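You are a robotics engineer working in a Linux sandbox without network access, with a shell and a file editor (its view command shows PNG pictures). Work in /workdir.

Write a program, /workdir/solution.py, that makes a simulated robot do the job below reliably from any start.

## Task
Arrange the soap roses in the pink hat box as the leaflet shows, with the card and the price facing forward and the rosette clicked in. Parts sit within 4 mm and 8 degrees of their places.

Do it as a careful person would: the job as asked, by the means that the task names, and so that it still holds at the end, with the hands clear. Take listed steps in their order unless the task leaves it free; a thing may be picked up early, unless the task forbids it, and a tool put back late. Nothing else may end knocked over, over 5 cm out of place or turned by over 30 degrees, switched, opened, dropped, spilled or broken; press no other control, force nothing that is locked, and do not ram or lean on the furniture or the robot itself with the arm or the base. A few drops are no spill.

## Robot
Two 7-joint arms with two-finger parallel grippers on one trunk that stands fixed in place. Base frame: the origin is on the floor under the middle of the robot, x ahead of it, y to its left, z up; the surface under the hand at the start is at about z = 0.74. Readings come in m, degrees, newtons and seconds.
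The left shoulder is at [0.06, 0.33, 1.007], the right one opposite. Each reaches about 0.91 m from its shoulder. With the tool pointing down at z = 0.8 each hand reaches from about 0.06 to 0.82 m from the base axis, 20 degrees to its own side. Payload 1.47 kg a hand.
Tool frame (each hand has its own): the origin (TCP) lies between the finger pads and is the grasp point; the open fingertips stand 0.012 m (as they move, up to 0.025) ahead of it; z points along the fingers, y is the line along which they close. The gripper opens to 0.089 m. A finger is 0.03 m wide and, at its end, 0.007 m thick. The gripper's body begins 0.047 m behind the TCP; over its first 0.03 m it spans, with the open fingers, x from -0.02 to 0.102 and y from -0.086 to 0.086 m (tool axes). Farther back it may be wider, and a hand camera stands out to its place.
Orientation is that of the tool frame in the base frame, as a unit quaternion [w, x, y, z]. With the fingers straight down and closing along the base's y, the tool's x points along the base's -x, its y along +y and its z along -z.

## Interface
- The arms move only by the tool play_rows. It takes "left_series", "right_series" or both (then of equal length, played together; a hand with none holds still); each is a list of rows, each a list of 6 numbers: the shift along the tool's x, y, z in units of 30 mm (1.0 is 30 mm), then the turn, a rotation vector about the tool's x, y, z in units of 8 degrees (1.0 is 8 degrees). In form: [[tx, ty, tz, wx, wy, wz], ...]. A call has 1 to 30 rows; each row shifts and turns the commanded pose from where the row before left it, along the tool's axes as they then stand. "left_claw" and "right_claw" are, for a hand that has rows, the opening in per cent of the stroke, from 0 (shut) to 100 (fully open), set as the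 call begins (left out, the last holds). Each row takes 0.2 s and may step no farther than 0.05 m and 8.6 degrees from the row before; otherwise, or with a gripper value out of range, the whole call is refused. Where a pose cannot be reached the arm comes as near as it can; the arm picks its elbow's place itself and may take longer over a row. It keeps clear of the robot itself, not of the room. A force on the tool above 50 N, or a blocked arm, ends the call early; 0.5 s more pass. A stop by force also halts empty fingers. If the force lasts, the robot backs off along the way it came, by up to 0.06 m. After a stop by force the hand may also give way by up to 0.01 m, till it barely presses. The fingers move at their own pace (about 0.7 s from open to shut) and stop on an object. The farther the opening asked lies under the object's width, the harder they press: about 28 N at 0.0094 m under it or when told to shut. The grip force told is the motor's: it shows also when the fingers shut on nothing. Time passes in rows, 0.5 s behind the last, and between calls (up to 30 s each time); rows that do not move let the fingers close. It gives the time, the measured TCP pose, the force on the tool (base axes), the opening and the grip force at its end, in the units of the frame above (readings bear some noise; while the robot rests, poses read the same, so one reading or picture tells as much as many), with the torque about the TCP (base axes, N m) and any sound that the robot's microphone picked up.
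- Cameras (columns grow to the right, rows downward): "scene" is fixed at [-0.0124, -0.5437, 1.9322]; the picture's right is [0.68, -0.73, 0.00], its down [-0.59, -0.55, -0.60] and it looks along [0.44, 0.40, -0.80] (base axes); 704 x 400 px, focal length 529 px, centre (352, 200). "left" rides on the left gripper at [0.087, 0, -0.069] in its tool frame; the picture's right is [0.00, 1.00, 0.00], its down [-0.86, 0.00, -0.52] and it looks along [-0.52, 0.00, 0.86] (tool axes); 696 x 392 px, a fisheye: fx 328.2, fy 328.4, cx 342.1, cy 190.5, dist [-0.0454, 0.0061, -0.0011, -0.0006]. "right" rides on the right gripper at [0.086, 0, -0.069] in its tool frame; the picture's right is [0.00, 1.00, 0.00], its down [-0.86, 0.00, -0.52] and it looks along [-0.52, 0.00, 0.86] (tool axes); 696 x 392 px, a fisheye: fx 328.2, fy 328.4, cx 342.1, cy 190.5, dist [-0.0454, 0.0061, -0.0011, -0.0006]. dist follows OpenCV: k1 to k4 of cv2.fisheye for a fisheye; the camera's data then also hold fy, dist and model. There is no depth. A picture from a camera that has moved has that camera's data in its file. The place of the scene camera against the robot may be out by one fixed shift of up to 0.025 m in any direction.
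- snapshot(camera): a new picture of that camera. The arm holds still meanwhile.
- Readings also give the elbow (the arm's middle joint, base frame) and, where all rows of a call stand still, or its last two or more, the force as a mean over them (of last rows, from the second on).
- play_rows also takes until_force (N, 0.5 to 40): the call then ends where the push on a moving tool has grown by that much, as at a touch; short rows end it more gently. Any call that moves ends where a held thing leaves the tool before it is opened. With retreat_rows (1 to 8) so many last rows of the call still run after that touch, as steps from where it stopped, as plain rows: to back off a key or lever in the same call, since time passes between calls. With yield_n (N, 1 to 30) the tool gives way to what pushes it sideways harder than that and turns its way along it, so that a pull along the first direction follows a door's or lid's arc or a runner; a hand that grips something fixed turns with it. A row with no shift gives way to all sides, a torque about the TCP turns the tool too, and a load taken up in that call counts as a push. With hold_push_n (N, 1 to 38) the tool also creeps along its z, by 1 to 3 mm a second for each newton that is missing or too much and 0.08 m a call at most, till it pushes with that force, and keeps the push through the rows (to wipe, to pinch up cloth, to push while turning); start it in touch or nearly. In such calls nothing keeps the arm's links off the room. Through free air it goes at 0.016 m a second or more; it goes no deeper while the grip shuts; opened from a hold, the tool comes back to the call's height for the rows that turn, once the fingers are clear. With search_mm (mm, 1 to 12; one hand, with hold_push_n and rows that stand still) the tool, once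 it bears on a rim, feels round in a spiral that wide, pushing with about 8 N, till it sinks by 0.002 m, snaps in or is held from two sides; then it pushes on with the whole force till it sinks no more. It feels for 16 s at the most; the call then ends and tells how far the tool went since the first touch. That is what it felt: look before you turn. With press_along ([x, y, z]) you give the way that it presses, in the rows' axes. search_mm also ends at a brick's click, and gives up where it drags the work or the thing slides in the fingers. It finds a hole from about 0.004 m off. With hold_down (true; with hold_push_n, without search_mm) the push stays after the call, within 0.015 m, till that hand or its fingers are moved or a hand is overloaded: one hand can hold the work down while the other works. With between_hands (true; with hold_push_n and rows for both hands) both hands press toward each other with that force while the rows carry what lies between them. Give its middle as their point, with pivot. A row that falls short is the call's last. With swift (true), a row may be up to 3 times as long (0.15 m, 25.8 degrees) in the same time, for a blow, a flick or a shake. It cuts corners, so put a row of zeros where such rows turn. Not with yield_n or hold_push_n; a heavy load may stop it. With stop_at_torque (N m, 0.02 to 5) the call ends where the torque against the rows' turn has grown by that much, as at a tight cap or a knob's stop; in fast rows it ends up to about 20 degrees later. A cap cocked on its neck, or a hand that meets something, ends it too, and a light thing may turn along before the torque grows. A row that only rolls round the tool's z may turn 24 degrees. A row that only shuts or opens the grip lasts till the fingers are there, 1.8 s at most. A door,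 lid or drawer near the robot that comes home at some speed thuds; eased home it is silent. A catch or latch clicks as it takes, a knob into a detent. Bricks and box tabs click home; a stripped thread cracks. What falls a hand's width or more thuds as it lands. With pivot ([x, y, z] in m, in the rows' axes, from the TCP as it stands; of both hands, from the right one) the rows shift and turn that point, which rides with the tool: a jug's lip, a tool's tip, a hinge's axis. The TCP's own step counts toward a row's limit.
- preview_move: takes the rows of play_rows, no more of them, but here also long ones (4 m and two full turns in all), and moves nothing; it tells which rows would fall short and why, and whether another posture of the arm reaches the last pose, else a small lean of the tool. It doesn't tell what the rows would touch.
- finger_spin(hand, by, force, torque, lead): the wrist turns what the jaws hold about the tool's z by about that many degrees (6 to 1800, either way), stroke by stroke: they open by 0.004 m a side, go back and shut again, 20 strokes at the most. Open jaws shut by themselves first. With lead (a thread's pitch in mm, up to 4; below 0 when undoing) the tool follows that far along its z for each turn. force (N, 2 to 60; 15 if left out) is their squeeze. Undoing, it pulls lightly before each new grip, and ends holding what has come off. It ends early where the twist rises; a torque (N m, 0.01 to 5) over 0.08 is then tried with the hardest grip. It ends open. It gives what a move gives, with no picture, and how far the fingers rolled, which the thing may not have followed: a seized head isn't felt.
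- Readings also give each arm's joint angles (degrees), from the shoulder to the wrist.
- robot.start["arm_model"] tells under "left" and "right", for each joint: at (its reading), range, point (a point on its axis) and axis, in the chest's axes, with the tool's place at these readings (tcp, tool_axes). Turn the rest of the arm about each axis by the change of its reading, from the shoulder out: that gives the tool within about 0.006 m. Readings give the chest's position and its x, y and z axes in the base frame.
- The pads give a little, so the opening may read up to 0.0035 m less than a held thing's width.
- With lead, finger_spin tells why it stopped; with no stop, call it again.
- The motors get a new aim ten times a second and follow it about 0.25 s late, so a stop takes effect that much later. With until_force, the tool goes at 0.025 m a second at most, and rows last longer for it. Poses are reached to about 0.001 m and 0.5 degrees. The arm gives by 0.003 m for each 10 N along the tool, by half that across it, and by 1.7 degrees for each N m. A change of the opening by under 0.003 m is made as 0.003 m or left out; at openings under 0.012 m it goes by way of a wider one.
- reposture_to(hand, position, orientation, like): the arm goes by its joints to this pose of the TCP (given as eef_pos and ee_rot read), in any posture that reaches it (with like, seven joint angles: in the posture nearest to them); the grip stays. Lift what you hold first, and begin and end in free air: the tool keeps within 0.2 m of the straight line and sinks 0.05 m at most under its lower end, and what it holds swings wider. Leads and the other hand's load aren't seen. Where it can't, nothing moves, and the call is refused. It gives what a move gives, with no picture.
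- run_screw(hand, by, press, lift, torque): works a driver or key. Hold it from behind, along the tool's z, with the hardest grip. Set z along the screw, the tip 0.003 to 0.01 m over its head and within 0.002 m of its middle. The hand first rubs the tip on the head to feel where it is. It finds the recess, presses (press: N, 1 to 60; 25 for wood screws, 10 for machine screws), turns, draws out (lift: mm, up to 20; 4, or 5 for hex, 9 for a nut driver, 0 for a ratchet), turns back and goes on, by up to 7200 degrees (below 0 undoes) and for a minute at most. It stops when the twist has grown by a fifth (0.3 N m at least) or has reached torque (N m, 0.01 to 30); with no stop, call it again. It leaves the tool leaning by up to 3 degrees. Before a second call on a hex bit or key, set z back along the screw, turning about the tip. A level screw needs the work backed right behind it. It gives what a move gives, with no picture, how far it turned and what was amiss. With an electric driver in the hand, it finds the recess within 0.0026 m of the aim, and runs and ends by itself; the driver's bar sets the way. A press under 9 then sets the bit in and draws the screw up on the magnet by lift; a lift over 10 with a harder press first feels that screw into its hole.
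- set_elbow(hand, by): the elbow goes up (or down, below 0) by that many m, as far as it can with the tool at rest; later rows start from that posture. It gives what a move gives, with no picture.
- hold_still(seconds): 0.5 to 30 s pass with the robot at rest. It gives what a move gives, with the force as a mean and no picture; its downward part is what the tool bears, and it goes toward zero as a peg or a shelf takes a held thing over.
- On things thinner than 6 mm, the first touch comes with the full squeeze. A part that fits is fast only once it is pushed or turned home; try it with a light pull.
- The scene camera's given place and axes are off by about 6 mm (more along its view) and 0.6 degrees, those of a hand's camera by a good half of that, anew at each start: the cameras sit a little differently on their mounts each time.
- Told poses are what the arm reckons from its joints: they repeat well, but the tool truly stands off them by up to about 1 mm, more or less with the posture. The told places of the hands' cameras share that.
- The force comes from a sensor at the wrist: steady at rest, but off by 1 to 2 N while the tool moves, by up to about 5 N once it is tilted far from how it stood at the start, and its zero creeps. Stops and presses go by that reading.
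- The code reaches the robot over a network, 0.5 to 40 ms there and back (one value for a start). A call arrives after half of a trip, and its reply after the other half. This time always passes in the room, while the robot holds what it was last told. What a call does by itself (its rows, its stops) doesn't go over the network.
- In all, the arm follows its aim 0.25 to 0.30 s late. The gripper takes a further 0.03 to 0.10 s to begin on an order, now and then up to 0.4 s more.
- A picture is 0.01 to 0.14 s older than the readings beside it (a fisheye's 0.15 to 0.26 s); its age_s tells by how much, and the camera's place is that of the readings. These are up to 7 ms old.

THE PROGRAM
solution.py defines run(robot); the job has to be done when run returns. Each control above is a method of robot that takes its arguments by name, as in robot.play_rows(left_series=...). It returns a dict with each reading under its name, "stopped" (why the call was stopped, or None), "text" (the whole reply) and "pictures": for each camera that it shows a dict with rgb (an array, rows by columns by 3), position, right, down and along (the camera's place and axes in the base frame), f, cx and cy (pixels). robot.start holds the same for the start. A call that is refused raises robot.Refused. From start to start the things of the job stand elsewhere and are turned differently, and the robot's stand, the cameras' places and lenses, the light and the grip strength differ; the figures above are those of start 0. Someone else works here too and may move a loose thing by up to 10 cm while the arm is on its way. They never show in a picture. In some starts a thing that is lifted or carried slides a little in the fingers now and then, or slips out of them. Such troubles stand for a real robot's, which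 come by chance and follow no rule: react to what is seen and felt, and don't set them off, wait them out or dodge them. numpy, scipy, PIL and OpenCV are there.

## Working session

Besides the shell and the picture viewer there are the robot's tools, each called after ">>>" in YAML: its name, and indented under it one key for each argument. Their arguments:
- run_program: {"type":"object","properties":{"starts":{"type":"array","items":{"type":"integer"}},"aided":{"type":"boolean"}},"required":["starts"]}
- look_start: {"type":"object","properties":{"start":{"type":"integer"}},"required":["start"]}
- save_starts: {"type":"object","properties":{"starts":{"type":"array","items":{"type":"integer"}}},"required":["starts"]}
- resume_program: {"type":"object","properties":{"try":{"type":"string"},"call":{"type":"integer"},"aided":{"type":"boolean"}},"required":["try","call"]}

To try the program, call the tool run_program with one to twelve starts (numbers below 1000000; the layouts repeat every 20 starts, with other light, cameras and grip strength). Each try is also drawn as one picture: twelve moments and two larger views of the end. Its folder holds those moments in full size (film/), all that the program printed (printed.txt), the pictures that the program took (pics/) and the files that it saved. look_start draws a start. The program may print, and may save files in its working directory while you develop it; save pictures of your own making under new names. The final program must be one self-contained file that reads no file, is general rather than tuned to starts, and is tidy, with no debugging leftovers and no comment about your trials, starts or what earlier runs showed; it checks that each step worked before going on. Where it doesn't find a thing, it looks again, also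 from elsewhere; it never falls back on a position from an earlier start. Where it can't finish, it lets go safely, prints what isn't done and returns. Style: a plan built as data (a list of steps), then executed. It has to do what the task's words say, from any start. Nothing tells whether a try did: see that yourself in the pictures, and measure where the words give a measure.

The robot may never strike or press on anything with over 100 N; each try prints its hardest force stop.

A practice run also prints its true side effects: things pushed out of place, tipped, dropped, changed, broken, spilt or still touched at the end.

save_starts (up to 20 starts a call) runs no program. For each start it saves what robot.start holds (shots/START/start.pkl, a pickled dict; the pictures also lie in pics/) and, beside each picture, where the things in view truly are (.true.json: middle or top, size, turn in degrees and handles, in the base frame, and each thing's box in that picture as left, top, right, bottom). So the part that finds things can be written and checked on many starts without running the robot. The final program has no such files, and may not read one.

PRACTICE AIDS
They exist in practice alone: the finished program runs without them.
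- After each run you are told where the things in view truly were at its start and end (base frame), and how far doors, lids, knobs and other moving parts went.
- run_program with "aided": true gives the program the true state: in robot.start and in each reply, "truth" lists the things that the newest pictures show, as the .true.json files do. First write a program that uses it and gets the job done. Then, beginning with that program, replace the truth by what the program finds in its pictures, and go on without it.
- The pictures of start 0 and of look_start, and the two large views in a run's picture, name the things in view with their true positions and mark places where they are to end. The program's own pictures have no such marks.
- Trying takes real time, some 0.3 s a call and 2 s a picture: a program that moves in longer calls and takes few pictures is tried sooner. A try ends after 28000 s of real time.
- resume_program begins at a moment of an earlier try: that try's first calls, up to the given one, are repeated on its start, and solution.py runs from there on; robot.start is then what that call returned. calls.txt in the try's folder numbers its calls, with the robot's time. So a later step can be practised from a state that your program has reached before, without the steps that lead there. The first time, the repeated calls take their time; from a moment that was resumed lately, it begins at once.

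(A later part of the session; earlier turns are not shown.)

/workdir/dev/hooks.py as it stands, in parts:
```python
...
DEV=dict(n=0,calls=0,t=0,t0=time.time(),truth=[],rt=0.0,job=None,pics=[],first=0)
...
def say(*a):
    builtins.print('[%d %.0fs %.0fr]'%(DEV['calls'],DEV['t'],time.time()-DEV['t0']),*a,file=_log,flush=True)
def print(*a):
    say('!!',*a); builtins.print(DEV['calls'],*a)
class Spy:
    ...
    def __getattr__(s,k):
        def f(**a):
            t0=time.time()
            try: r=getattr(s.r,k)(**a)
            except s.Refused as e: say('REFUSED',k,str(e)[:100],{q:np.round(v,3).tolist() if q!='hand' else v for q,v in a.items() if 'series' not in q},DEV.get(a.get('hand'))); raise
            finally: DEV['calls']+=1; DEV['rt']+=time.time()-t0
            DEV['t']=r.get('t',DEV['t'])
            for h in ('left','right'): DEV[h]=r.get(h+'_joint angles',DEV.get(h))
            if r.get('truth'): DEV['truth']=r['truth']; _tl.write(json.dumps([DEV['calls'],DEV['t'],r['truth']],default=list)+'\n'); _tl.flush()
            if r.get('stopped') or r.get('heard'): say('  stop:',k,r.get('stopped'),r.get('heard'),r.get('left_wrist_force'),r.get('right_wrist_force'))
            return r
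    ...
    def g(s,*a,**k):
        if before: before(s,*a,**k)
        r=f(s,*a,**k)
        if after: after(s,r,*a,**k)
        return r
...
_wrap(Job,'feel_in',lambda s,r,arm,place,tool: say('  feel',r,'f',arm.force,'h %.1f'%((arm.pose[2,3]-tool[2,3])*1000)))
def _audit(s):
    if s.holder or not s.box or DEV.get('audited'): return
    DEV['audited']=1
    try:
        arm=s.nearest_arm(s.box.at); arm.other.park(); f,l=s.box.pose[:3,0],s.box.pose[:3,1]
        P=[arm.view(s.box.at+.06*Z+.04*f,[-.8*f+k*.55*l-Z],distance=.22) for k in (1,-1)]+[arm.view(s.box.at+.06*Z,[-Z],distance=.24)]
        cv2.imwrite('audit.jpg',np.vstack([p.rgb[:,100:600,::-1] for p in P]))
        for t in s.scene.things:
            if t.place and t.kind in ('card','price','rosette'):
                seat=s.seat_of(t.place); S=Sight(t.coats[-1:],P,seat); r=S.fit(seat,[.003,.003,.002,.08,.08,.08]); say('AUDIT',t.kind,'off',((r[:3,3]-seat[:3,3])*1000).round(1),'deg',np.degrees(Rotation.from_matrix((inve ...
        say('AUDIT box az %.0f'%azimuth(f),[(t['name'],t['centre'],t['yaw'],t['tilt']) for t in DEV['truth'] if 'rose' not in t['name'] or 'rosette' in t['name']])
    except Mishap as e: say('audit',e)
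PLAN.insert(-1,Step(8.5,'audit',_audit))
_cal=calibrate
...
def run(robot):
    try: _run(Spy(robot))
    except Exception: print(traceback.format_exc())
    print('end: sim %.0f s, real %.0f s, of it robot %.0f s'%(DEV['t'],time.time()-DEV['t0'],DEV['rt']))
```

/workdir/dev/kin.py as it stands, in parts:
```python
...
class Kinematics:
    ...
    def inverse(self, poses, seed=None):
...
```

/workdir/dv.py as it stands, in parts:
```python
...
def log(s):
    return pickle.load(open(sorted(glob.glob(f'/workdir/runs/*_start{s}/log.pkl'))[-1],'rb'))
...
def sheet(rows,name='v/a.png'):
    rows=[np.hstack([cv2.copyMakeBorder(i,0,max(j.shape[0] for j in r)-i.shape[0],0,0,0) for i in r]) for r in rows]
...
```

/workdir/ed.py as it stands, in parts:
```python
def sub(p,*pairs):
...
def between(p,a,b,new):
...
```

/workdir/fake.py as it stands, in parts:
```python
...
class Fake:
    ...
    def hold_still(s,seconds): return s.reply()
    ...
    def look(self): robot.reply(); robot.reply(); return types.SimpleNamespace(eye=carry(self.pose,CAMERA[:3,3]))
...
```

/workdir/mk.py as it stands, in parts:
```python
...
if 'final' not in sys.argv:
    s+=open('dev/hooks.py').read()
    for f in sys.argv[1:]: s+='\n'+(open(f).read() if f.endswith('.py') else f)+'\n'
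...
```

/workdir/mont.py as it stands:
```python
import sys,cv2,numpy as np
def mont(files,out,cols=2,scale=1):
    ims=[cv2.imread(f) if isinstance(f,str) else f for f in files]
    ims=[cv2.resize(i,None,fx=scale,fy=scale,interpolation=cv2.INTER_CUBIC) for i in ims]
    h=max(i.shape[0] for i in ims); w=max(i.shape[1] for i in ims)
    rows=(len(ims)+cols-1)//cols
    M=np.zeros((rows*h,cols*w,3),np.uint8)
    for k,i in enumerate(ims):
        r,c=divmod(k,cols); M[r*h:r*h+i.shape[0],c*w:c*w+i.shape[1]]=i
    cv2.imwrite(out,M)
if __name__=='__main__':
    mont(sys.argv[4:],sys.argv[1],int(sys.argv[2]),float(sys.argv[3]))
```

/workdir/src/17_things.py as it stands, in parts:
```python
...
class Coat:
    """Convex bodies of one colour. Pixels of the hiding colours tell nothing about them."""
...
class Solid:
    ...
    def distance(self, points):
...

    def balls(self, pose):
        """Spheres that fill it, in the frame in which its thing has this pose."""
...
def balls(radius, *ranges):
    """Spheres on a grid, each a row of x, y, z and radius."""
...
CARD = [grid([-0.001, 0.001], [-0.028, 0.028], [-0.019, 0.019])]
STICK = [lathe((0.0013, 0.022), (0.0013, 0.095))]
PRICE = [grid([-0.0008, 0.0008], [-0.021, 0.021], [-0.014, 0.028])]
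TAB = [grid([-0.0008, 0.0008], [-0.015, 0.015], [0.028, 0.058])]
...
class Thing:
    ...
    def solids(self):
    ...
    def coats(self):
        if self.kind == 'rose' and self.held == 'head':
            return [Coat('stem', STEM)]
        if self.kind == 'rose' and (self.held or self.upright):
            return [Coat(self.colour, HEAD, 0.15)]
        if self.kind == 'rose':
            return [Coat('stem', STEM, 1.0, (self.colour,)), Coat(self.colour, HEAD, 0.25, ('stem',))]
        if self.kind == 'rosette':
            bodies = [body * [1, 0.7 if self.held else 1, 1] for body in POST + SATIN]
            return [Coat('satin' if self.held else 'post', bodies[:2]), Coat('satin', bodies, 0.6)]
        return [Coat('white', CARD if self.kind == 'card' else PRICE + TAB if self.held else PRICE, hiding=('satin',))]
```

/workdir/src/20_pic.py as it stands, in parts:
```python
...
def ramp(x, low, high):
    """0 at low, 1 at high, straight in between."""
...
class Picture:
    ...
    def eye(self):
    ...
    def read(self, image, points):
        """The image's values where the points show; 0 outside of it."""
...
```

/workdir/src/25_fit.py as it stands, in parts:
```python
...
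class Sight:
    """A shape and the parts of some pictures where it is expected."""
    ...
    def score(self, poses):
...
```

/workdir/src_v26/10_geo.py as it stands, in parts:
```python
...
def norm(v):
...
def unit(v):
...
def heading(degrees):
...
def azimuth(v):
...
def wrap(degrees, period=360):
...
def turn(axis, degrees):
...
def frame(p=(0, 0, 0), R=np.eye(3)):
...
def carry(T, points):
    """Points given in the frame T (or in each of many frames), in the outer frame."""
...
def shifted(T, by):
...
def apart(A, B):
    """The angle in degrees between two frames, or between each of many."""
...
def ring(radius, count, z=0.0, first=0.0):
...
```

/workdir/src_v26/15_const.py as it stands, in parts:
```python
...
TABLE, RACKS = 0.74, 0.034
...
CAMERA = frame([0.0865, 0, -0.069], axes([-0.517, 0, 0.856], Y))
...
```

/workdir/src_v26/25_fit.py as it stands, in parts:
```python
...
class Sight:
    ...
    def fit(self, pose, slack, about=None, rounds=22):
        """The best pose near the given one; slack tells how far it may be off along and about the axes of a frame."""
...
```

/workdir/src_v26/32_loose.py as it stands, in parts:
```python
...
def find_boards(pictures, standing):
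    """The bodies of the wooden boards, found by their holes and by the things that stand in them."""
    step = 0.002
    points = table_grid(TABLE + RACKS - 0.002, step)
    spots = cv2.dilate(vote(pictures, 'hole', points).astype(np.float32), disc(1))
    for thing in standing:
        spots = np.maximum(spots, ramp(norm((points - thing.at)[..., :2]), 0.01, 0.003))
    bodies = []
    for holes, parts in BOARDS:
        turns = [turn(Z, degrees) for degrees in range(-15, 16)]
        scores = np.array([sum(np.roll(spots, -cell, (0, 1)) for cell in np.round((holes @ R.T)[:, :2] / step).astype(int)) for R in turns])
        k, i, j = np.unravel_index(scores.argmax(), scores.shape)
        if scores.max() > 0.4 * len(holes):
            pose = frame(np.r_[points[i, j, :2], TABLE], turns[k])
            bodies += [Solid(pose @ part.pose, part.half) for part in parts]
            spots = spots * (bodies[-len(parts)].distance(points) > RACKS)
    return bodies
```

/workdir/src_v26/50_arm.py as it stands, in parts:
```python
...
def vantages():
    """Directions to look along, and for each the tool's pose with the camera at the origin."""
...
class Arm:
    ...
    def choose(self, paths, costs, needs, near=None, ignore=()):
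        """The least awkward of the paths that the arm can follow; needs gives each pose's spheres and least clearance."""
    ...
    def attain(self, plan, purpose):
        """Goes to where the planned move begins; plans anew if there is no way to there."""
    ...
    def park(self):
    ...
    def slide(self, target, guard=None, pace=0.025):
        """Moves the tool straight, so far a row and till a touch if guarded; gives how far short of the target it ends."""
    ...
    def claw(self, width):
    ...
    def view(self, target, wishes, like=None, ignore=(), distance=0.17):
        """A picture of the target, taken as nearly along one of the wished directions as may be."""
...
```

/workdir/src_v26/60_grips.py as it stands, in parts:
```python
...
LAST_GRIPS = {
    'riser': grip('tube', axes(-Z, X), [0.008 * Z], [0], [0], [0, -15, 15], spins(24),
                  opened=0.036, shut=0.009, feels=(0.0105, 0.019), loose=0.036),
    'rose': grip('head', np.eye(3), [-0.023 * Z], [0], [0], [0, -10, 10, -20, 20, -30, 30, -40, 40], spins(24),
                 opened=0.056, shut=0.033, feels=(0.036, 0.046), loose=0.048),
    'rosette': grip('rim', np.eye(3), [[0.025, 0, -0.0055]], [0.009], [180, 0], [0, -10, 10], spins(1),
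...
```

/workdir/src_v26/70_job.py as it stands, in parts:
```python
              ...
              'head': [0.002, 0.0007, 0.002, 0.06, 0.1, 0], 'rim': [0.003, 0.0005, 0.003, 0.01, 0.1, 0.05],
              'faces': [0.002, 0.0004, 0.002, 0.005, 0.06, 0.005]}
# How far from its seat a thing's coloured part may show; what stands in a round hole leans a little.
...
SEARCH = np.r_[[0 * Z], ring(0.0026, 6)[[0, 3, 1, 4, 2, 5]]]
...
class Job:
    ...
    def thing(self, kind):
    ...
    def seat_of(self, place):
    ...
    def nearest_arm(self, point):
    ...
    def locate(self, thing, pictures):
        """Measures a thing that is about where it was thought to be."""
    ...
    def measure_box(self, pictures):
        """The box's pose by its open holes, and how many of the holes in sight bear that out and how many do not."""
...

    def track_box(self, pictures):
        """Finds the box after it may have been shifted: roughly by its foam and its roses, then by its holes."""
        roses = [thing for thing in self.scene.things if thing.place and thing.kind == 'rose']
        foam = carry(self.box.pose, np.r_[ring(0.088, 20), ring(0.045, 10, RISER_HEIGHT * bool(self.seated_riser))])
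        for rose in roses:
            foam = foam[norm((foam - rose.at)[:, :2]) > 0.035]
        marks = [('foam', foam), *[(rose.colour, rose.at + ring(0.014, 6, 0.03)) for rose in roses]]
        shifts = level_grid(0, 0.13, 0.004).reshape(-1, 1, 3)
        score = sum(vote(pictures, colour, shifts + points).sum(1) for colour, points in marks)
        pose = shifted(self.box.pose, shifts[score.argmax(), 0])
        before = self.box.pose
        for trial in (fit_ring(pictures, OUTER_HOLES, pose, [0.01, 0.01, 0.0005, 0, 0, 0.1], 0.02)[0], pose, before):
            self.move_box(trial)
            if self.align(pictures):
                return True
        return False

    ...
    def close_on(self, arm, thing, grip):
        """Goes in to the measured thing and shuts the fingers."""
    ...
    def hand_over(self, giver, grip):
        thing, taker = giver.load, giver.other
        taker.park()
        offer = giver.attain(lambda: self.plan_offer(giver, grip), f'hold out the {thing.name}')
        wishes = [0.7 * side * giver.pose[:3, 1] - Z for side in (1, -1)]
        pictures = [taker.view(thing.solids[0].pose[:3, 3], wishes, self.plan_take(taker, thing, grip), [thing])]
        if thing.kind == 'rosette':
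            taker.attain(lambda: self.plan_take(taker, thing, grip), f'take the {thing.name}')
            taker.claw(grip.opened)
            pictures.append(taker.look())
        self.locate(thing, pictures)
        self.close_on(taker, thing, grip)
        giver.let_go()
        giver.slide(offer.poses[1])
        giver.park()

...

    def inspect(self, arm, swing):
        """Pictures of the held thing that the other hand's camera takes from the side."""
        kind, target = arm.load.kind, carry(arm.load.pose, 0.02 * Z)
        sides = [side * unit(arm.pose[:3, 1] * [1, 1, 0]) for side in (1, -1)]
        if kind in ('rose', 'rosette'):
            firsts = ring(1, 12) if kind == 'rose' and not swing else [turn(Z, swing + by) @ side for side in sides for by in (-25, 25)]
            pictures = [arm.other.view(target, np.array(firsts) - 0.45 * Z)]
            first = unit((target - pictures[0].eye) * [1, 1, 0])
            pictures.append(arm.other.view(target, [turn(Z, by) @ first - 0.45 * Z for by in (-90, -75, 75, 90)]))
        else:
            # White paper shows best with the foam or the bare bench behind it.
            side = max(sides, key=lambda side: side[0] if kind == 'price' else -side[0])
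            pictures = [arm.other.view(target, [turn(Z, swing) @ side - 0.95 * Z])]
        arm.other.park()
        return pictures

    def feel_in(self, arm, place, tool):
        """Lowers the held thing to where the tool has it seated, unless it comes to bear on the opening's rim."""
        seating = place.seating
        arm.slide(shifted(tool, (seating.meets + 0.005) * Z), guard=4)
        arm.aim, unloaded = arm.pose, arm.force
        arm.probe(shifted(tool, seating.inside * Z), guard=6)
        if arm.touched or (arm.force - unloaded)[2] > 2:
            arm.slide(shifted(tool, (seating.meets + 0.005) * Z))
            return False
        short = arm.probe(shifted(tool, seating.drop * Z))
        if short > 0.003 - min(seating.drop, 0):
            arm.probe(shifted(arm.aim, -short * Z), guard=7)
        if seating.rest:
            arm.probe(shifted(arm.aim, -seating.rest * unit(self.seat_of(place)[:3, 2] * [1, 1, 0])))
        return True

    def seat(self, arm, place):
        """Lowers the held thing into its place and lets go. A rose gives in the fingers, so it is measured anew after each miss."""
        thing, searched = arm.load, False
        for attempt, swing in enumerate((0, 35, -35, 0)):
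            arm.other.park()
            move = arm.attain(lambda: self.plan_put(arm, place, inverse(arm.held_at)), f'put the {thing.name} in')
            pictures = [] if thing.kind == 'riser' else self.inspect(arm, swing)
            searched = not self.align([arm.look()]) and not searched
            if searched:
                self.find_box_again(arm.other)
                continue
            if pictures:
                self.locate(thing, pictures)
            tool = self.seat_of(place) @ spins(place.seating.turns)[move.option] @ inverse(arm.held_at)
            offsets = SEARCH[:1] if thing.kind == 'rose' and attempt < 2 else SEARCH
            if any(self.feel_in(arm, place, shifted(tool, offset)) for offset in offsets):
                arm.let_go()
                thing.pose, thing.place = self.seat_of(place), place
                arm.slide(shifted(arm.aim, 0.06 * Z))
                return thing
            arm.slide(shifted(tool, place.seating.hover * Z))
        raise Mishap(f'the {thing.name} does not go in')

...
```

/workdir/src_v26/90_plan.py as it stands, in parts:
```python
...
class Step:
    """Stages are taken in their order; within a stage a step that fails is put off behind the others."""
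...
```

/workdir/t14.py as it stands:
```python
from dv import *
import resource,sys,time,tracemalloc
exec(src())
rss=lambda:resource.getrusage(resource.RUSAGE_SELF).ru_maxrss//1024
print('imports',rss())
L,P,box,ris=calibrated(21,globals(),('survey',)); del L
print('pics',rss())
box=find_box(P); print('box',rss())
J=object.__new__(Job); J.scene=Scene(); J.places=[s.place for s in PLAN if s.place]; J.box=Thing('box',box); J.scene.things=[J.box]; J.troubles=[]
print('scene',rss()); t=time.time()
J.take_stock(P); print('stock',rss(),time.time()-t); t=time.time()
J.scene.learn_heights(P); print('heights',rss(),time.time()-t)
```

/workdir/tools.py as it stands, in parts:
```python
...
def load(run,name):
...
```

View /workdir/v/a.png

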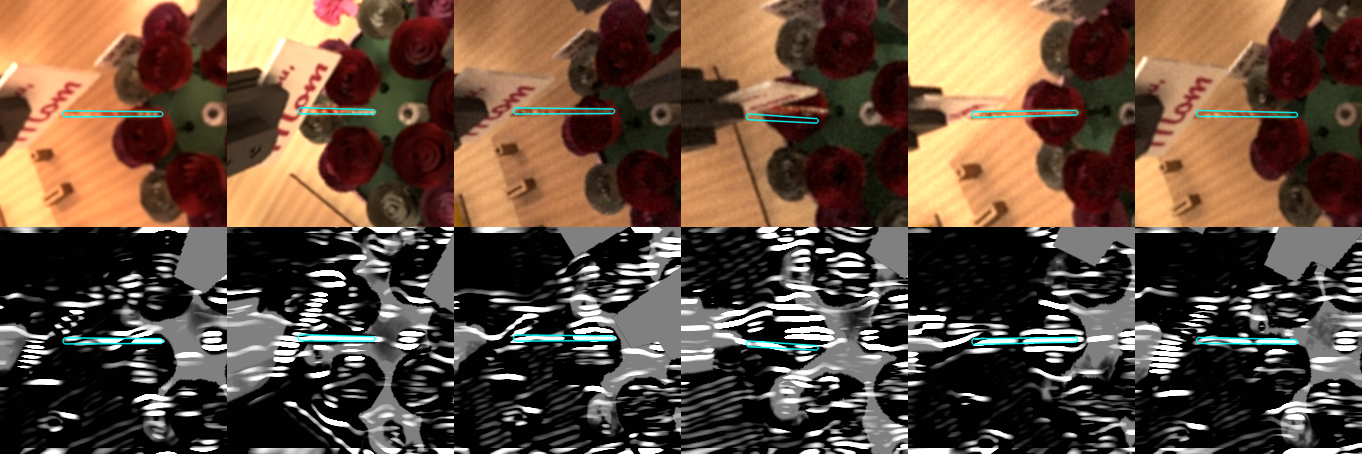

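```bash
cd /workdir; python - <<'E'
import cv2,numpy as np,re
from dv import sheet
out=[]
for s in (70,72,73,75,76,77,78,80,82):
    L=open(f'runs/026_start{s}/log.txt').read().split('PLAN price')[1].split('PLAN')[0]
    n=re.findall(r'fit (fit_\S+)\.jpg white',L)[1]
    im=cv2.imread(f'runs/026_start{s}/{n}.jpg'); out.append(im); print(s,[l.split('moved')[1][:45] for l in L.splitlines() if 'fit fit' in l][1:],re.findall(r'feel (\w+).*h (\S+)',L))
sheet([out[:5],out[5:]])
E
```

```text
70 [' [-0.1  0.  -3.9] [-0.4 -0.1 -0.1] match [[0.', ' [ 0.1 -0.2 -0.7] [0. 0. 0.] match [[0.93, 0.'] [('False', '26.8'), ('False', '26.6'), ('False', '27.5'), ('False', '27.3'), ('False', '26.9'), ('True', '-2.3')]
72 [' [ 0.   1.4 -3.2] [-1.9 -0.1 -0.1] match [[0.', ' [-2.4 -0.  -1.5] [0. 0. 0.] match [[0.96, 0.'] [('False', '27.3'), ('False', '26.9'), ('False', '27.5'), ('True', '-2.1')]
73 [' [-0.2  0.  -2.1] [-0.5 -0.1  0. ] match [[0.', ' [ 0.2 -0.  -1.1] [ 0.  0. -0.] match [[0.98,'] [('True', '1.7')]
75 [' [-0.1  0.1 -2.4] [-0.7 -0.2 -0. ] match [[0.', ' [ 0.2 -0.2 -0.8] [ 0.  0. -0.] match [[0.94,'] [('True', '2.2')]
76 [' [-0.1 -0.2 -2.2] [ 0.3 -0.1  0. ] match [[0.', ' [1.2 0.5 0.1] [ 0.  0. -0.] match [[0.95, 0.'] [('True', '2.3')]
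77 [' [ 0.2 -1.1  3.5] [-0.8  0.1  0. ] match [[0.', ' [2.6 0.3 0.3] [ 0.  0. -0.] match [[0.96, 0.'] [('False', '27.5'), ('True', '-0.4')]
78 [' [-0.1  0.2 -2.7] [ 0.5 -0.   0. ] match [[0.', ' [-2.3  0.3 -2. ] [ 0.  0. -0.] match [[0.97,'] [('True', '3.1')]
80 [' [ 0.3 -0.2  2.5] [-0.5  0.1  0. ] match [[0.', ' [2.8 0.7 1.6] [0. 0. 0.] match [[0.94, 0.93]'] [('True', '0.8')]
82 [' [ 0.1  0.3 -1.1] [-0.4 -0.   0. ] match [[0.', ' [ 0.1 -0.4 -0.3] [ 0.  0. -0.] match [[0.96,'] [('True', '1.7')]
```

View /workdir/v/a.png

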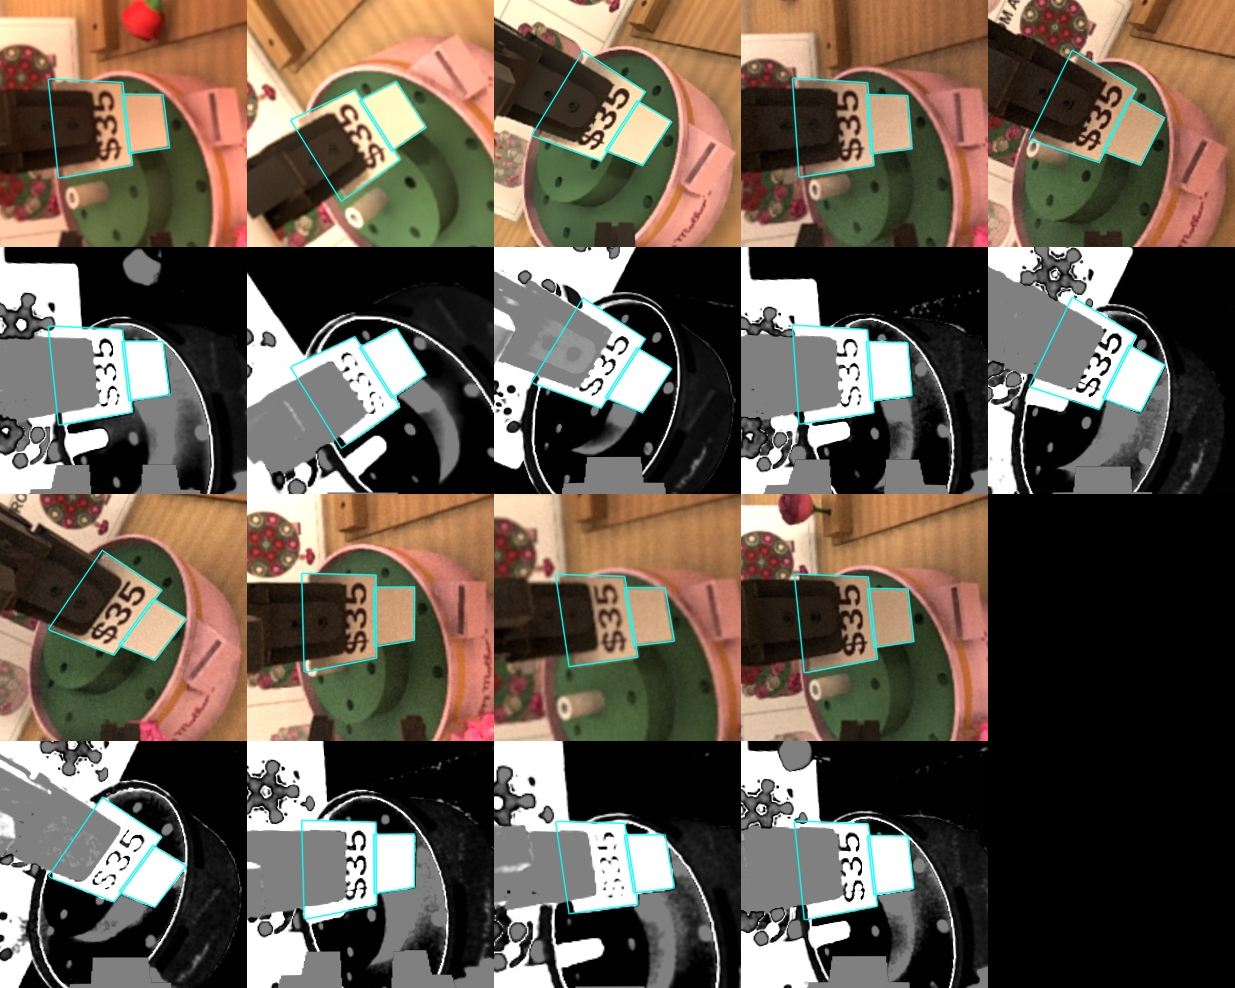

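```bash
cd /workdir; python - <<'E'
from ed import *
between('src/17_things.py',"        return [Coat('white', CARD if","",'''        if self.kind == 'card' and self.held:
            return [Coat('white', CARD, 0.02, ('satin',)), Coat('line', STICK)]
        return [Coat('white', CARD if self.kind == 'card' else PRICE + TAB if self.held else PRICE, hiding=('satin',))]
''')
between('src/70_job.py',"    def inspect(","    def feel_in(",'''    def inspect(self, arm, swing):
        """Two pictures of the held thing that the other hand's camera takes from the side."""
        kind, front = arm.load.kind, self.box.pose[:3, 0]
        target = carry(arm.load.pose, (0.06 if kind == 'card' else 0.02) * Z)
        if kind == 'price':
            # White paper shows best with the foam behind it.
            pictures = [arm.other.view(target, [turn(Z, swing / 3 + by) @ -front - 0.95 * Z]) for by in (35 * arm.side, -35 * arm.side)]
        else:
            sides = [side * unit(arm.pose[:3, 1] * [1, 1, 0]) for side in (1, -1)]
            firsts = ring(1, 12) if kind != 'rosette' and not swing else [turn(Z, swing + by) @ side for side in sides for by in (-25, 25)]
            pictures = [arm.other.view(target, np.array(firsts) - 0.45 * Z)]
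            first = unit((target - pictures[0].eye) * [1, 1, 0])
            pictures.append(arm.other.view(target, [turn(Z, by) @ first - 0.45 * Z for by in (-90, -75, 75, 90)]))
        arm.other.park()
        return pictures

''')
sub('src/70_job.py','''    def track_box(''','''    def register(self, picture):
        """Corrects a picture's place by the box's holes, so that what it shows is measured from the box."""
        pose, agree, disagree = self.measure_box([picture])
        if agree > disagree + 1:
            picture.told = self.box.pose @ inverse(pose) @ picture.told
        return picture

    def track_box(''','''                self.locate(thing, pictures)
            tool =''','''                self.locate(thing, [self.register(picture) for picture in pictures])
            tool =''',"'faces': [0.002, 0.0004, 0.002, 0.005, 0.06, 0.005]","'faces': [0.002, 0.0012, 0.002, 0.012, 0.05, 0.005]",
"offsets = SEARCH[:1] if thing.kind == 'rose' and attempt < 2 else SEARCH","offsets = SEARCH[:1] if thing.kind in ('rose', 'card') and attempt < 2 else SEARCH")
sub('src/32_loose.py','''        scores = np.array([sum(np.roll(spots, -cell, (0, 1)) for cell in np.round((holes @ R.T)[:, :2] / step).astype(int)) for R in turns])
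        k, i, j = np.unravel_index(scores.argmax(), scores.shape)
        if scores.max() > 0.4 * len(holes):
            pose = frame(np.r_[points[i, j, :2], TABLE], turns[k])
''','''        scores = (sum(np.roll(spots, -cell, (0, 1)) for cell in np.round((holes @ R.T)[:, :2] / step).astype(int)) for R in turns)
        best, cell, k = max((score.max(), score.argmax(), k) for k, score in enumerate(scores))
        if best > 0.4 * len(holes):
            pose = frame(np.r_[points.reshape(-1, 3)[cell, :2], TABLE], turns[k])
''')
between('dev/hooks.py','def _audit(s):','PLAN.insert','''def truth_of(s,arm,target,name):
    "look so that few other things are in the picture"
    ways,tools=vantages(); ways=np.tile(ways,(5,1)); tools=np.concatenate([frame(R=turn(Y,0))@tools@CAMERA@frame(R=R)@inverse(CAMERA) for R in (np.eye(3),turn(X,30),turn(X,-20),turn(Y,42),turn(Y,-42))])
    tools=shifted(tools,target-.13*ways); others=np.array([t.at for t in s.scene.things])
    v=carry(inverse(tools@CAMERA),others); a=np.degrees(np.arctan2(np.hypot(v[...,0],v[...,1]),v[...,2]))/np.hypot(v[...,0],v[...,1])
    n=((abs(v[...,0]*a)<66)&(abs(v[...,1]*a)<41)).sum(1); hidden=arm.distance(target-np.arange(.045,.12,.012)[:,None]*ways[:,None]).min(1)
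    costs=np.maximum(n-9,0)*.7+apart(tools,arm.pose)/100+3*ramp(hidden,.012,0)+np.maximum(-tools[:,0,2],0)+3*(ways[:,2]>-.4)
    for k in range(3):
        try: arm.attain(lambda:arm.choose(tools[:,None],costs,[(arm.balls(),.015)]),'look')
        except Mishap as e: return say('TRUTH',name,e)
        arm.look(); t=[t for t in DEV['truth'] if name in t['name']]
        if t:
            t=t[0]; b=DEV['box']; f=heading(b['yaw']-90); d=np.array(t['centre'])-b['centre']+.007*f
            return say('TRUTH',name,'f %.0f l %.0f z %.0f yaw %.0f tilt %.0f'%(d@f*1000,d@np.cross(Z,f)*1000,t['centre'][2]*1000,wrap(t['yaw']-b['yaw']),t['tilt']))
        costs=costs+4*(apart(tools,arm.pose)<40)
    say('TRUTH',name,'not listed',len(DEV['truth']))
def _audit(s):
    if s.holder or not s.box or DEV.get('audited'): return
    DEV['audited']=1
    try:
        arm=s.nearest_arm(s.box.at); arm.other.park(); f,l=s.box.pose[:3,0],s.box.pose[:3,1]
        P=[arm.view(s.box.at+.06*Z+.04*f,[-.8*f+.3*l-Z],distance=.24),arm.view(s.box.at+.06*Z+.03*f,[-Z],distance=.26)]
        cv2.imwrite('audit.jpg',np.vstack([p.rgb[:,130:570,::-1] for p in P]))
        for t in s.scene.things:
            if t.place and t.kind in ('card','price','rosette') and DEV['truth']: truth_of(s,arm,t.solids[0].pose[:3,3],dict(card='greeting').get(t.kind,t.kind))
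        say('AUDIT box az %.0f'%azimuth(f))
    except Mishap as e: say('audit',e)
''')
sub('dev/hooks.py',"            if r.get('stopped') or","            DEV['box']=next((t for t in r.get('truth') or [] if t['name']=='pink hat box'),DEV.get('box'))\n            if r.get('stopped') or",
"say('  stop:',k,r.get('stopped'),r.get('heard'),","say('  stop:',k,str(r.get('stopped')).split(': ')[-1][:40],r.get('heard'),",
"print('end: sim %.0f s, real %.0f s, of it robot %.0f s'%(DEV['t'],time.time()-DEV['t0'],DEV['rt']))","import resource; print('end: sim %.0f s, real %.0f s, of it robot %.0f s, %d MB'%(DEV['t'],time.time()-DEV['t0'],DEV['rt'],resource.getrusage(resource.RUSAGE_SELF).ru_maxrss//1024))")
E
cat > dev/e_ros.py <<'E'
def _t(s): 
    r=s.thing('rosette'); arm=min(s.arms,key=lambda a:norm(a.pose[:3,3]-r.at)); truth_of(s,arm,r.solids[0].pose[:3,3],'rosette')
    P=[arm.view(r.at,[-Z+k*.3*s.box.pose[:3,1]],ignore=[r],distance=.15) for k in (1,-1)]
    Sight(r.coats,P,s.seat_of(r.place)).fit(s.seat_of(r.place),[.0005,.0005,.002,.05,.05,.2])
def _turn(s):
    r=s.thing('rosette'); arm=min(s.arms,key=lambda a:norm(a.pose[:3,3]-r.at)); g=LAST_GRIPS['rosette']
    move=s.close_on(arm,r,g); arm.load=None; r.held=''
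    for by in (5,10,15):
        pivot=frame(r.at,turn(Z,by))@frame(-r.at)
        arm.slide(pivot@move.poses[2],guard=10); rep=arm.robot.hold_still(seconds=.5); say('turned',by,rep[arm.name+'_wrist_force'],rep[arm.name+'_moment'])
    arm.claw(g.loose); arm.slide(shifted(arm.aim,.06*Z))
PLAN=[p for p in PLAN if p.stage<6 or p.stage>=8]
PLAN+=[Step(3.5,'t',_t),Step(4.5,'t2',_t),Step(4.6,'turn',_turn),Step(4.7,'t3',_t)]
E
python t14.py; python mk.py "DEV['keep']=1" dev/e_ros.py; cat fake.py | head -5; timeout 500 python fake.py 21 2>&1 | tail -5
```

```text
imports 98
pics 130
box 164
scene 227
stock 228 11.804216861724854
heights 297 0.24900150299072266
2100 lines
"""Offline kinematic dry run of the planner on logged surveys."""
from dv import *
import sys,time,traceback
exec(src())
class Fake:
21 rT:0.4 lP:2.4 rF:0.7 lH:0.8 lH:0.7 lH:1.8 rS:2.0 rS:2.3 rS:4.2 rS:2.0 lS:3.0 lS:3.2 rS:2.2 lH:0.5 lH:0.6 lH:0.3 lS:1.9 lS:2.9 rF:1.1 calls 814 short 0 swings 349 sep 60 60 90 89 90 60 60 90 60 60 60 60 89 90 59 59 60 90 53s
```

>>> run_program:
  starts: [77,70,75,82,72,78]
  aided: true

```text
start 77: the program ran to its end; ended at 512 s after 416 calls; force stops 0; side effects: none; picture: runs/027_start77/film.png
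truly, at the start (base frame, m): pink hat box middle [0.625, 0.023, 0.781], turned -103.0 degrees; green foam riser middle [0.568, -0.213, 0.777], turned -95.0 degrees; pink soap rose middle [0.467, -0.242, 0.767], turned 156.0 degrees; cream soap rose middle [0.42, 0.456, 0.759], turned -49.0 degrees; pink soap rose middle [0.353, 0.033, 0.759], turned -140.0 degrees; cream soap rose middle [0.5, 0.342, 0.789], turned -90.0 degrees; pink soap rose middle [0.5, 0.208, 0.789], turned -90.0 degrees; cream soap rose middle [0.786, 0.341, 0.759], turned -124.0 degrees; pink soap rose middle [0.701, 0.342, 0.789], turned -90.0 degrees; cream soap rose middle [0.632, 0.207, 0.789], turned -90.0 degrees; pink soap rose middle [0.383, -0.074, 0.759], turned 44.0 degrees; cream soap rose middle [0.308, 0.213, 0.759], turned -131.0 degrees; red soap rose middle [0.764, 0.464, 0.759], turned -177.0 degrees; red soap rose middle [0.641, 0.431, 0.759], turned 47.0 degrees; red soap rose middle [0.566, 0.208, 0.789], turned -90.0 degrees; red soap rose middle [0.701, 0.208, 0.789], turned -90.0 degrees
truly, at the end (base frame, m): pink hat box middle [0.633, 0.052, 0.781], turned -89.0 degrees; green foam riser middle [0.641, 0.052, 0.839], turned -89.0 degrees; pink soap rose middle [0.467, -0.242, 0.767], turned 157.0 degrees; cream soap rose middle [0.42, 0.456, 0.759], turned -49.0 degrees; pink soap rose middle [0.353, 0.033, 0.759], turned -140.0 degrees; cream soap rose middle [0.5, 0.342, 0.789], turned -90.0 degrees; pink soap rose middle [0.5, 0.208, 0.789], turned -90.0 degrees; cream soap rose middle [0.786, 0.341, 0.759], turned -124.0 degrees; pink soap rose middle [0.701, 0.342, 0.789], turned -90.0 degrees; cream soap rose middle [0.632, 0.207, 0.789], turned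 -90.0 degrees; pink soap rose middle [0.383, -0.074, 0.759], turned 44.0 degrees; cream soap rose middle [0.308, 0.213, 0.759], turned -131.0 degrees; red soap rose middle [0.764, 0.464, 0.759], turned -177.0 degrees; red soap rose middle [0.641, 0.431, 0.759], turned 47.0 degrees; red soap rose middle [0.566, 0.208, 0.789], turned -90.0 degrees; red soap rose middle [0.701, 0.208, 0.789], turned -90.0 degrees
416 end: sim 512 s, real 501 s, of it robot 482 s, 299 MB

start 70: the program ran to its end; ended at 872 s after 720 calls; force stops 0; side effects: none; picture: runs/027_start70/film.png
truly, at the start (base frame, m): pink hat box middle [0.615, 0.015, 0.781], turned -86.0 degrees; green foam riser middle [0.495, -0.175, 0.777], turned -10.0 degrees; pink soap rose middle [0.677, -0.367, 0.759], turned -145.0 degrees; cream soap rose middle [0.442, -0.036, 0.759], turned -49.0 degrees; pink soap rose middle [0.788, 0.287, 0.753], turned -26.0 degrees; cream soap rose middle [0.632, 0.426, 0.759], turned -146.0 degrees; pink soap rose middle [0.343, 0.287, 0.759], turned -160.0 degrees; cream soap rose middle [0.789, 0.359, 0.759], turned -157.0 degrees; pink soap rose middle [0.701, 0.324, 0.789], turned -93.0 degrees; cream soap rose middle [0.624, 0.194, 0.789], turned -93.0 degrees; pink soap rose middle [0.529, -0.373, 0.759], turned -94.0 degrees; cream soap rose middle [0.634, 0.328, 0.789], turned -93.0 degrees; red soap rose middle [0.563, 0.265, 0.789], turned -93.0 degrees; red soap rose middle [0.539, 0.467, 0.759], turned -28.0 degrees; red soap rose middle [0.39, 0.101, 0.759], turned 16.0 degrees; red soap rose middle [0.693, 0.19, 0.789], turned -93.0 degrees
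truly, at the end (base frame, m): pink hat box middle [0.615, 0.011, 0.781], turned -83.0 degrees; green foam riser middle [0.621, 0.013, 0.839], turned -11.0 degrees; pink soap rose middle [0.677, -0.367, 0.759], turned -145.0 degrees; cream soap rose middle [0.442, -0.036, 0.759], turned -49.0 degrees; pink soap rose middle [0.788, 0.287, 0.753], turned -26.0 degrees; cream soap rose middle [0.632, 0.426, 0.759], turned -146.0 degrees; pink soap rose middle [0.343, 0.287, 0.759], turned -160.0 degrees; cream soap rose middle [0.789, 0.359, 0.759], turned -157.0 degrees; pink soap rose middle [0.701, 0.324, 0.789], turned -93.0 degrees; cream soap rose middle [0.624, 0.194, 0.789], turned -93.0 degrees; pink soap rose middle [0.529, -0.373, 0.759], turned -94.0 degrees; cream soap rose middle [0.634, 0.328, 0.789], turned -93.0 degrees; red soap rose middle [0.563, 0.265, 0.789], turned -93.0 degrees; red soap rose middle [0.539, 0.467, 0.759], turned -28.0 degrees; red soap rose middle [0.39, 0.101, 0.759], turned 16.0 degrees; red soap rose middle [0.693, 0.19, 0.789], turned -93.0 degrees
146 rosette in its socket: the rosette lay badly and was moved to a free spot
308 turn: the fingers missed the rosette
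355 turn: the fingers missed the rosette
401 turn: the fingers missed the rosette
447 turn: the fingers missed the rosette
493 turn: the fingers missed the rosette
539 turn: the fingers missed the rosette
720 not done: turn
720 end: sim 872 s, real 800 s, of it robot 757 s, 307 MB

start 75: the program ran to its end; ended at 797 s after 693 calls; force stops 0; side effects: none; picture: runs/027_start75/film.png
truly, at the start (base frame, m): pink hat box middle [0.599, 0.007, 0.781], turned 179.0 degrees; green foam riser middle [0.568, -0.173, 0.777], turned -90.0 degrees; pink soap rose middle [0.61, -0.377, 0.759], turned -18.0 degrees; cream soap rose middle [0.386, 0.177, 0.759], turned -136.0 degrees; pink soap rose middle [0.393, 0.441, 0.753], turned -128.0 degrees; cream soap rose middle [0.739, 0.45, 0.759], turned -111.0 degrees; pink soap rose middle [0.5, 0.208, 0.789], turned -90.0 degrees; cream soap rose middle [0.632, 0.274, 0.789], turned -90.0 degrees; pink soap rose middle [0.626, 0.441, 0.759], turned 14.0 degrees; cream soap rose middle [0.632, 0.206, 0.789], turned -90.0 degrees; pink soap rose middle [0.834, -0.286, 0.759], turned -132.0 degrees; cream soap rose middle [0.633, 0.341, 0.789], turned -90.0 degrees; red soap rose middle [0.498, 0.447, 0.759], turned -74.0 degrees; red soap rose middle [0.772, 0.286, 0.759], turned -138.0 degrees; red soap rose middle [0.795, 0.362, 0.759], turned -144.0 degrees; red soap rose middle [0.701, 0.207, 0.789], turned -90.0 degrees
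truly, at the end (base frame, m): pink hat box middle [0.592, -0.006, 0.781], turned -85.0 degrees; green foam riser middle [0.599, -0.006, 0.839], turned -85.0 degrees; pink soap rose middle [0.61, -0.377, 0.759], turned -18.0 degrees; cream soap rose middle [0.386, 0.177, 0.759], turned -136.0 degrees; pink soap rose middle [0.393, 0.441, 0.753], turned -128.0 degrees; cream soap rose middle [0.739, 0.45, 0.759], turned -111.0 degrees; pink soap rose middle [0.5, 0.208, 0.789], turned -90.0 degrees; cream soap rose middle [0.632, 0.274, 0.789], turned -90.0 degrees; pink soap rose middle [0.626, 0.441, 0.759], turned 14.0 degrees; cream soap rose middle [0.632, 0.206, 0.789], turned -90.0 degrees; pink soap rose middle [0.834, -0.286, 0.759], turned -132.0 degrees; cream soap rose middle [0.633, 0.341, 0.789], turned -90.0 degrees; red soap rose middle [0.498, 0.447, 0.759], turned -74.0 degrees; red soap rose middle [0.772, 0.286, 0.759], turned -138.0 degrees; red soap rose middle [0.795, 0.362, 0.759], turned -144.0 degrees; red soap rose middle [0.701, 0.207, 0.789], turned -90.0 degrees
281 turn: the fingers missed the rosette
328 turn: the fingers missed the rosette
374 turn: the fingers missed the rosette
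420 turn: the fingers missed the rosette
466 turn: the fingers missed the rosette
512 turn: the fingers missed the rosette
693 not done: turn
693 end: sim 797 s, real 742 s, of it robot 705 s, 303 MB

start 82: the program ran to its end; ended at 801 s after 687 calls; force stops 1, the hardest at 50 N; side effects: none; picture: runs/027_start82/film.png
truly, at the start (base frame, m): pink hat box middle [0.603, -0.021, 0.781], turned -87.0 degrees; green foam riser middle [0.319, -0.169, 0.769], turned 101.0 degrees; pink soap rose middle [0.701, -0.198, 0.789], turned -90.0 degrees; cream soap rose middle [0.588, 0.411, 0.759], turned 72.0 degrees; pink soap rose middle [0.557, 0.377, 0.756], turned 42.0 degrees; cream soap rose middle [0.38, 0.373, 0.753], turned -71.0 degrees; pink soap rose middle [0.376, 0.154, 0.759], turned -24.0 degrees; cream soap rose middle [0.632, 0.224, 0.789], turned -90.0 degrees; pink soap rose middle [0.369, 0.259, 0.759], turned 133.0 degrees; cream soap rose middle [0.632, 0.156, 0.789], turned -90.0 degrees; pink soap rose middle [0.78, -0.284, 0.759], turned 47.0 degrees; cream soap rose middle [0.687, 0.392, 0.759], turned 31.0 degrees; red soap rose middle [0.567, 0.225, 0.789], turned -90.0 degrees; red soap rose middle [0.388, -0.013, 0.759], turned 106.0 degrees; red soap rose middle [0.566, 0.157, 0.789], turned -90.0 degrees; red soap rose middle [0.789, 0.305, 0.759], turned -89.0 degrees
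truly, at the end (base frame, m): pink hat box middle [0.6, -0.026, 0.781], turned -82.0 degrees; green foam riser middle [0.608, -0.024, 0.839], turned 134.0 degrees; pink soap rose middle [0.699, -0.199, 0.789], turned -91.0 degrees; cream soap rose middle [0.588, 0.411, 0.759], turned 72.0 degrees; pink soap rose middle [0.557, 0.377, 0.756], turned 42.0 degrees; cream soap rose middle [0.38, 0.373, 0.753], turned -71.0 degrees; pink soap rose middle [0.376, 0.154, 0.759], turned -24.0 degrees; pink soap rose middle [0.369, 0.259, 0.759], turned 133.0 degrees; pink soap rose middle [0.78, -0.284, 0.759], turned 47.0 degrees; red soap rose middle [0.388, -0.013, 0.759], turned 106.0 degrees; red soap rose middle [0.539, -0.259, 0.767], turned 176.0 degrees; greeting card pick middle [0.606, -0.027, 0.898], turned -82.0 degrees; hat box price card middle [0.514, -0.085, 0.83], turned -81.0 degrees; pink rosette middle [0.48, -0.001, 0.824], turned -87.0 degrees; boxed soap middle [0.548, -0.528, 0.763], turned -90.0 degrees; brown carton left bottom flap middle [0.268, -0.7, 0.748], turned to 0.0 degrees (shut 90.0, open 0.0)
truly, parts that move: brown carton left bottom flap turns from 90 (shut) to 0 (open) degrees: 0 at the start, 0 to 0 on the way, 0 at the end
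280 turn: the fingers missed the rosette
326 turn: the fingers missed the rosette
372 turn: the fingers missed the rosette
418 turn: the fingers missed the rosette
464 turn: the fingers missed the rosette
510 turn: the fingers missed the rosette
687 not done: turn
687 end: sim 801 s, real 753 s, of it robot 716 s, 298 MB

start 72: the program ran to its end; ended at 867 s after 734 calls; force stops 0; side effects: none; picture: runs/027_start72/film.png
truly, at the start (base frame, m): pink hat box middle [0.612, 0.08, 0.781], turned 94.0 degrees; green foam riser middle [0.388, -0.256, 0.769], turned 78.0 degrees; pink soap rose middle [0.795, -0.223, 0.759], turned -51.0 degrees; cream soap rose middle [0.5, 0.325, 0.789], turned -90.0 degrees; pink soap rose middle [0.699, 0.324, 0.789], turned -90.0 degrees; cream soap rose middle [0.385, 0.44, 0.759], turned -146.0 degrees; pink soap rose middle [0.423, 0.051, 0.759], turned -142.0 degrees; cream soap rose middle [0.778, 0.357, 0.759], turned 137.0 degrees; pink soap rose middle [0.739, 0.488, 0.759], turned 29.0 degrees; cream soap rose middle [0.632, 0.256, 0.789], turned -90.0 degrees; pink soap rose middle [0.349, -0.125, 0.759], turned -101.0 degrees; cream soap rose middle [0.646, 0.508, 0.759], turned 71.0 degrees; red soap rose middle [0.283, 0.255, 0.759], turned 41.0 degrees; red soap rose middle [0.403, 0.197, 0.759], turned 149.0 degrees; red soap rose middle [0.566, 0.257, 0.789], turned -90.0 degrees; red soap rose middle [0.507, 0.469, 0.759], turned -13.0 degrees
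truly, at the end (base frame, m): pink hat box middle [0.602, 0.092, 0.781], turned -128.0 degrees; green foam riser middle [0.607, 0.087, 0.839], turned 88.0 degrees; pink soap rose middle [0.795, -0.223, 0.759], turned -51.0 degrees; cream soap rose middle [0.5, 0.324, 0.789], turned -90.0 degrees; pink soap rose middle [0.699, 0.324, 0.789], turned -90.0 degrees; cream soap rose middle [0.385, 0.44, 0.759], turned -146.0 degrees; pink soap rose middle [0.423, 0.051, 0.759], turned -142.0 degrees; cream soap rose middle [0.778, 0.357, 0.759], turned 137.0 degrees; pink soap rose middle [0.739, 0.488, 0.759], turned 29.0 degrees; cream soap rose middle [0.632, 0.256, 0.789], turned -90.0 degrees; pink soap rose middle [0.349, -0.125, 0.759], turned -101.0 degrees; cream soap rose middle [0.646, 0.508, 0.759], turned 71.0 degrees; red soap rose middle [0.283, 0.255, 0.759], turned 41.0 degrees; red soap rose middle [0.403, 0.197, 0.759], turned 149.0 degrees; red soap rose middle [0.564, 0.261, 0.789], turned -74.0 degrees; red soap rose middle [0.507, 0.469, 0.759], turned -13.0 degrees
112 turn the box to the front: the box slipped out of the fingers
310 turn: the fingers met something at the rosette
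357 turn: the fingers missed the rosette
405 turn: the fingers missed the rosette
451 turn: the fingers met something at the rosette
498 turn: the fingers missed the rosette
547 turn: the fingers missed the rosette
734 not done: turn
734 end: sim 867 s, real 811 s, of it robot 772 s, 306 MB

start 78: the program ran to its end; ended at 990 s after 844 calls; force stops 0; side effects: none; picture: runs/027_start78/film.png
truly, at the start (base frame, m): pink hat box middle [0.631, -0.038, 0.781], turned -97.0 degrees; green foam riser middle [0.438, -0.222, 0.774], turned 7.0 degrees; pink soap rose middle [0.604, -0.248, 0.767], turned -175.0 degrees; cream soap rose middle [0.34, 0.254, 0.759], turned 71.0 degrees; pink soap rose middle [0.699, 0.224, 0.789], turned -90.0 degrees; cream soap rose middle [0.422, 0.225, 0.759], turned 1.0 degrees; pink soap rose middle [0.5, 0.158, 0.789], turned -90.0 degrees; cream soap rose middle [0.794, 0.251, 0.759], turned 161.0 degrees; pink soap rose middle [0.578, 0.413, 0.759], turned 68.0 degrees; cream soap rose middle [0.453, -0.048, 0.759], turned -27.0 degrees; pink soap rose middle [0.533, -0.42, 0.759], turned 53.0 degrees; cream soap rose middle [0.633, 0.291, 0.789], turned -90.0 degrees; red soap rose middle [0.695, 0.419, 0.759], turned 156.0 degrees; red soap rose middle [0.384, 0.345, 0.759], turned 108.0 degrees; red soap rose middle [0.398, 0.092, 0.759], turned 164.0 degrees; red soap rose middle [0.701, 0.157, 0.789], turned -90.0 degrees
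truly, at the end (base frame, m): pink hat box middle [0.627, -0.033, 0.781], turned -100.0 degrees; green foam riser middle [0.633, -0.034, 0.839], turned 44.0 degrees; pink soap rose middle [0.603, -0.248, 0.767], turned -176.0 degrees; cream soap rose middle [0.34, 0.254, 0.759], turned 71.0 degrees; pink soap rose middle [0.699, 0.224, 0.789], turned -90.0 degrees; cream soap rose middle [0.422, 0.225, 0.759], turned 1.0 degrees; pink soap rose middle [0.5, 0.158, 0.789], turned -90.0 degrees; cream soap rose middle [0.794, 0.251, 0.759], turned 161.0 degrees; pink soap rose middle [0.578, 0.413, 0.759], turned 68.0 degrees; cream soap rose middle [0.453, -0.048, 0.759], turned -27.0 degrees; pink soap rose middle [0.533, -0.42, 0.759], turned 53.0 degrees; cream soap rose middle [0.633, 0.291, 0.789], turned -90.0 degrees; red soap rose middle [0.695, 0.419, 0.759], turned 156.0 degrees; red soap rose middle [0.398, 0.092, 0.759], turned 164.0 degrees; red soap rose middle [0.701, 0.157, 0.789], turned -90.0 degrees; red soap rose middle [0.815, -0.331, 0.759], turned 88.0 degrees
149 rosette in its socket: the left hand has no room to look
340 turn: the fingers missed the rosette
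387 turn: the fingers missed the rosette
433 turn: the fingers missed the rosette
479 turn: the fingers missed the rosette
525 turn: the fingers missed the rosette
571 turn: the fingers missed the rosette
647 price in its pocket: the left arm was stopped on its way: stopped (left hand): the arm was blocked; the commanded pose is now the measured one
663 price in its pocket: the left arm was stopped on its way: stopped (left hand): the arm was blocked; the commanded pose is now the measured one
679 price in its pocket: the left arm was stopped on its way: stopped (left hand): the arm was blocked; the commanded pose is now the measured one
695 price in its pocket: the left arm was stopped on its way: stopped (left hand): the arm was blocked; the commanded pose is now the measured one
711 price in its pocket: the left arm was stopped on its way: stopped (left hand): the arm was blocked; the commanded pose is now the measured one
727 price in its pocket: the left arm was stopped on its way: stopped (left hand): the arm was blocked; the commanded pose is now the measured one
844 not done: price in its pocket
844 not done: turn
844 end: sim 990 s, real 953 s, of it robot 905 s, 303 MB
```

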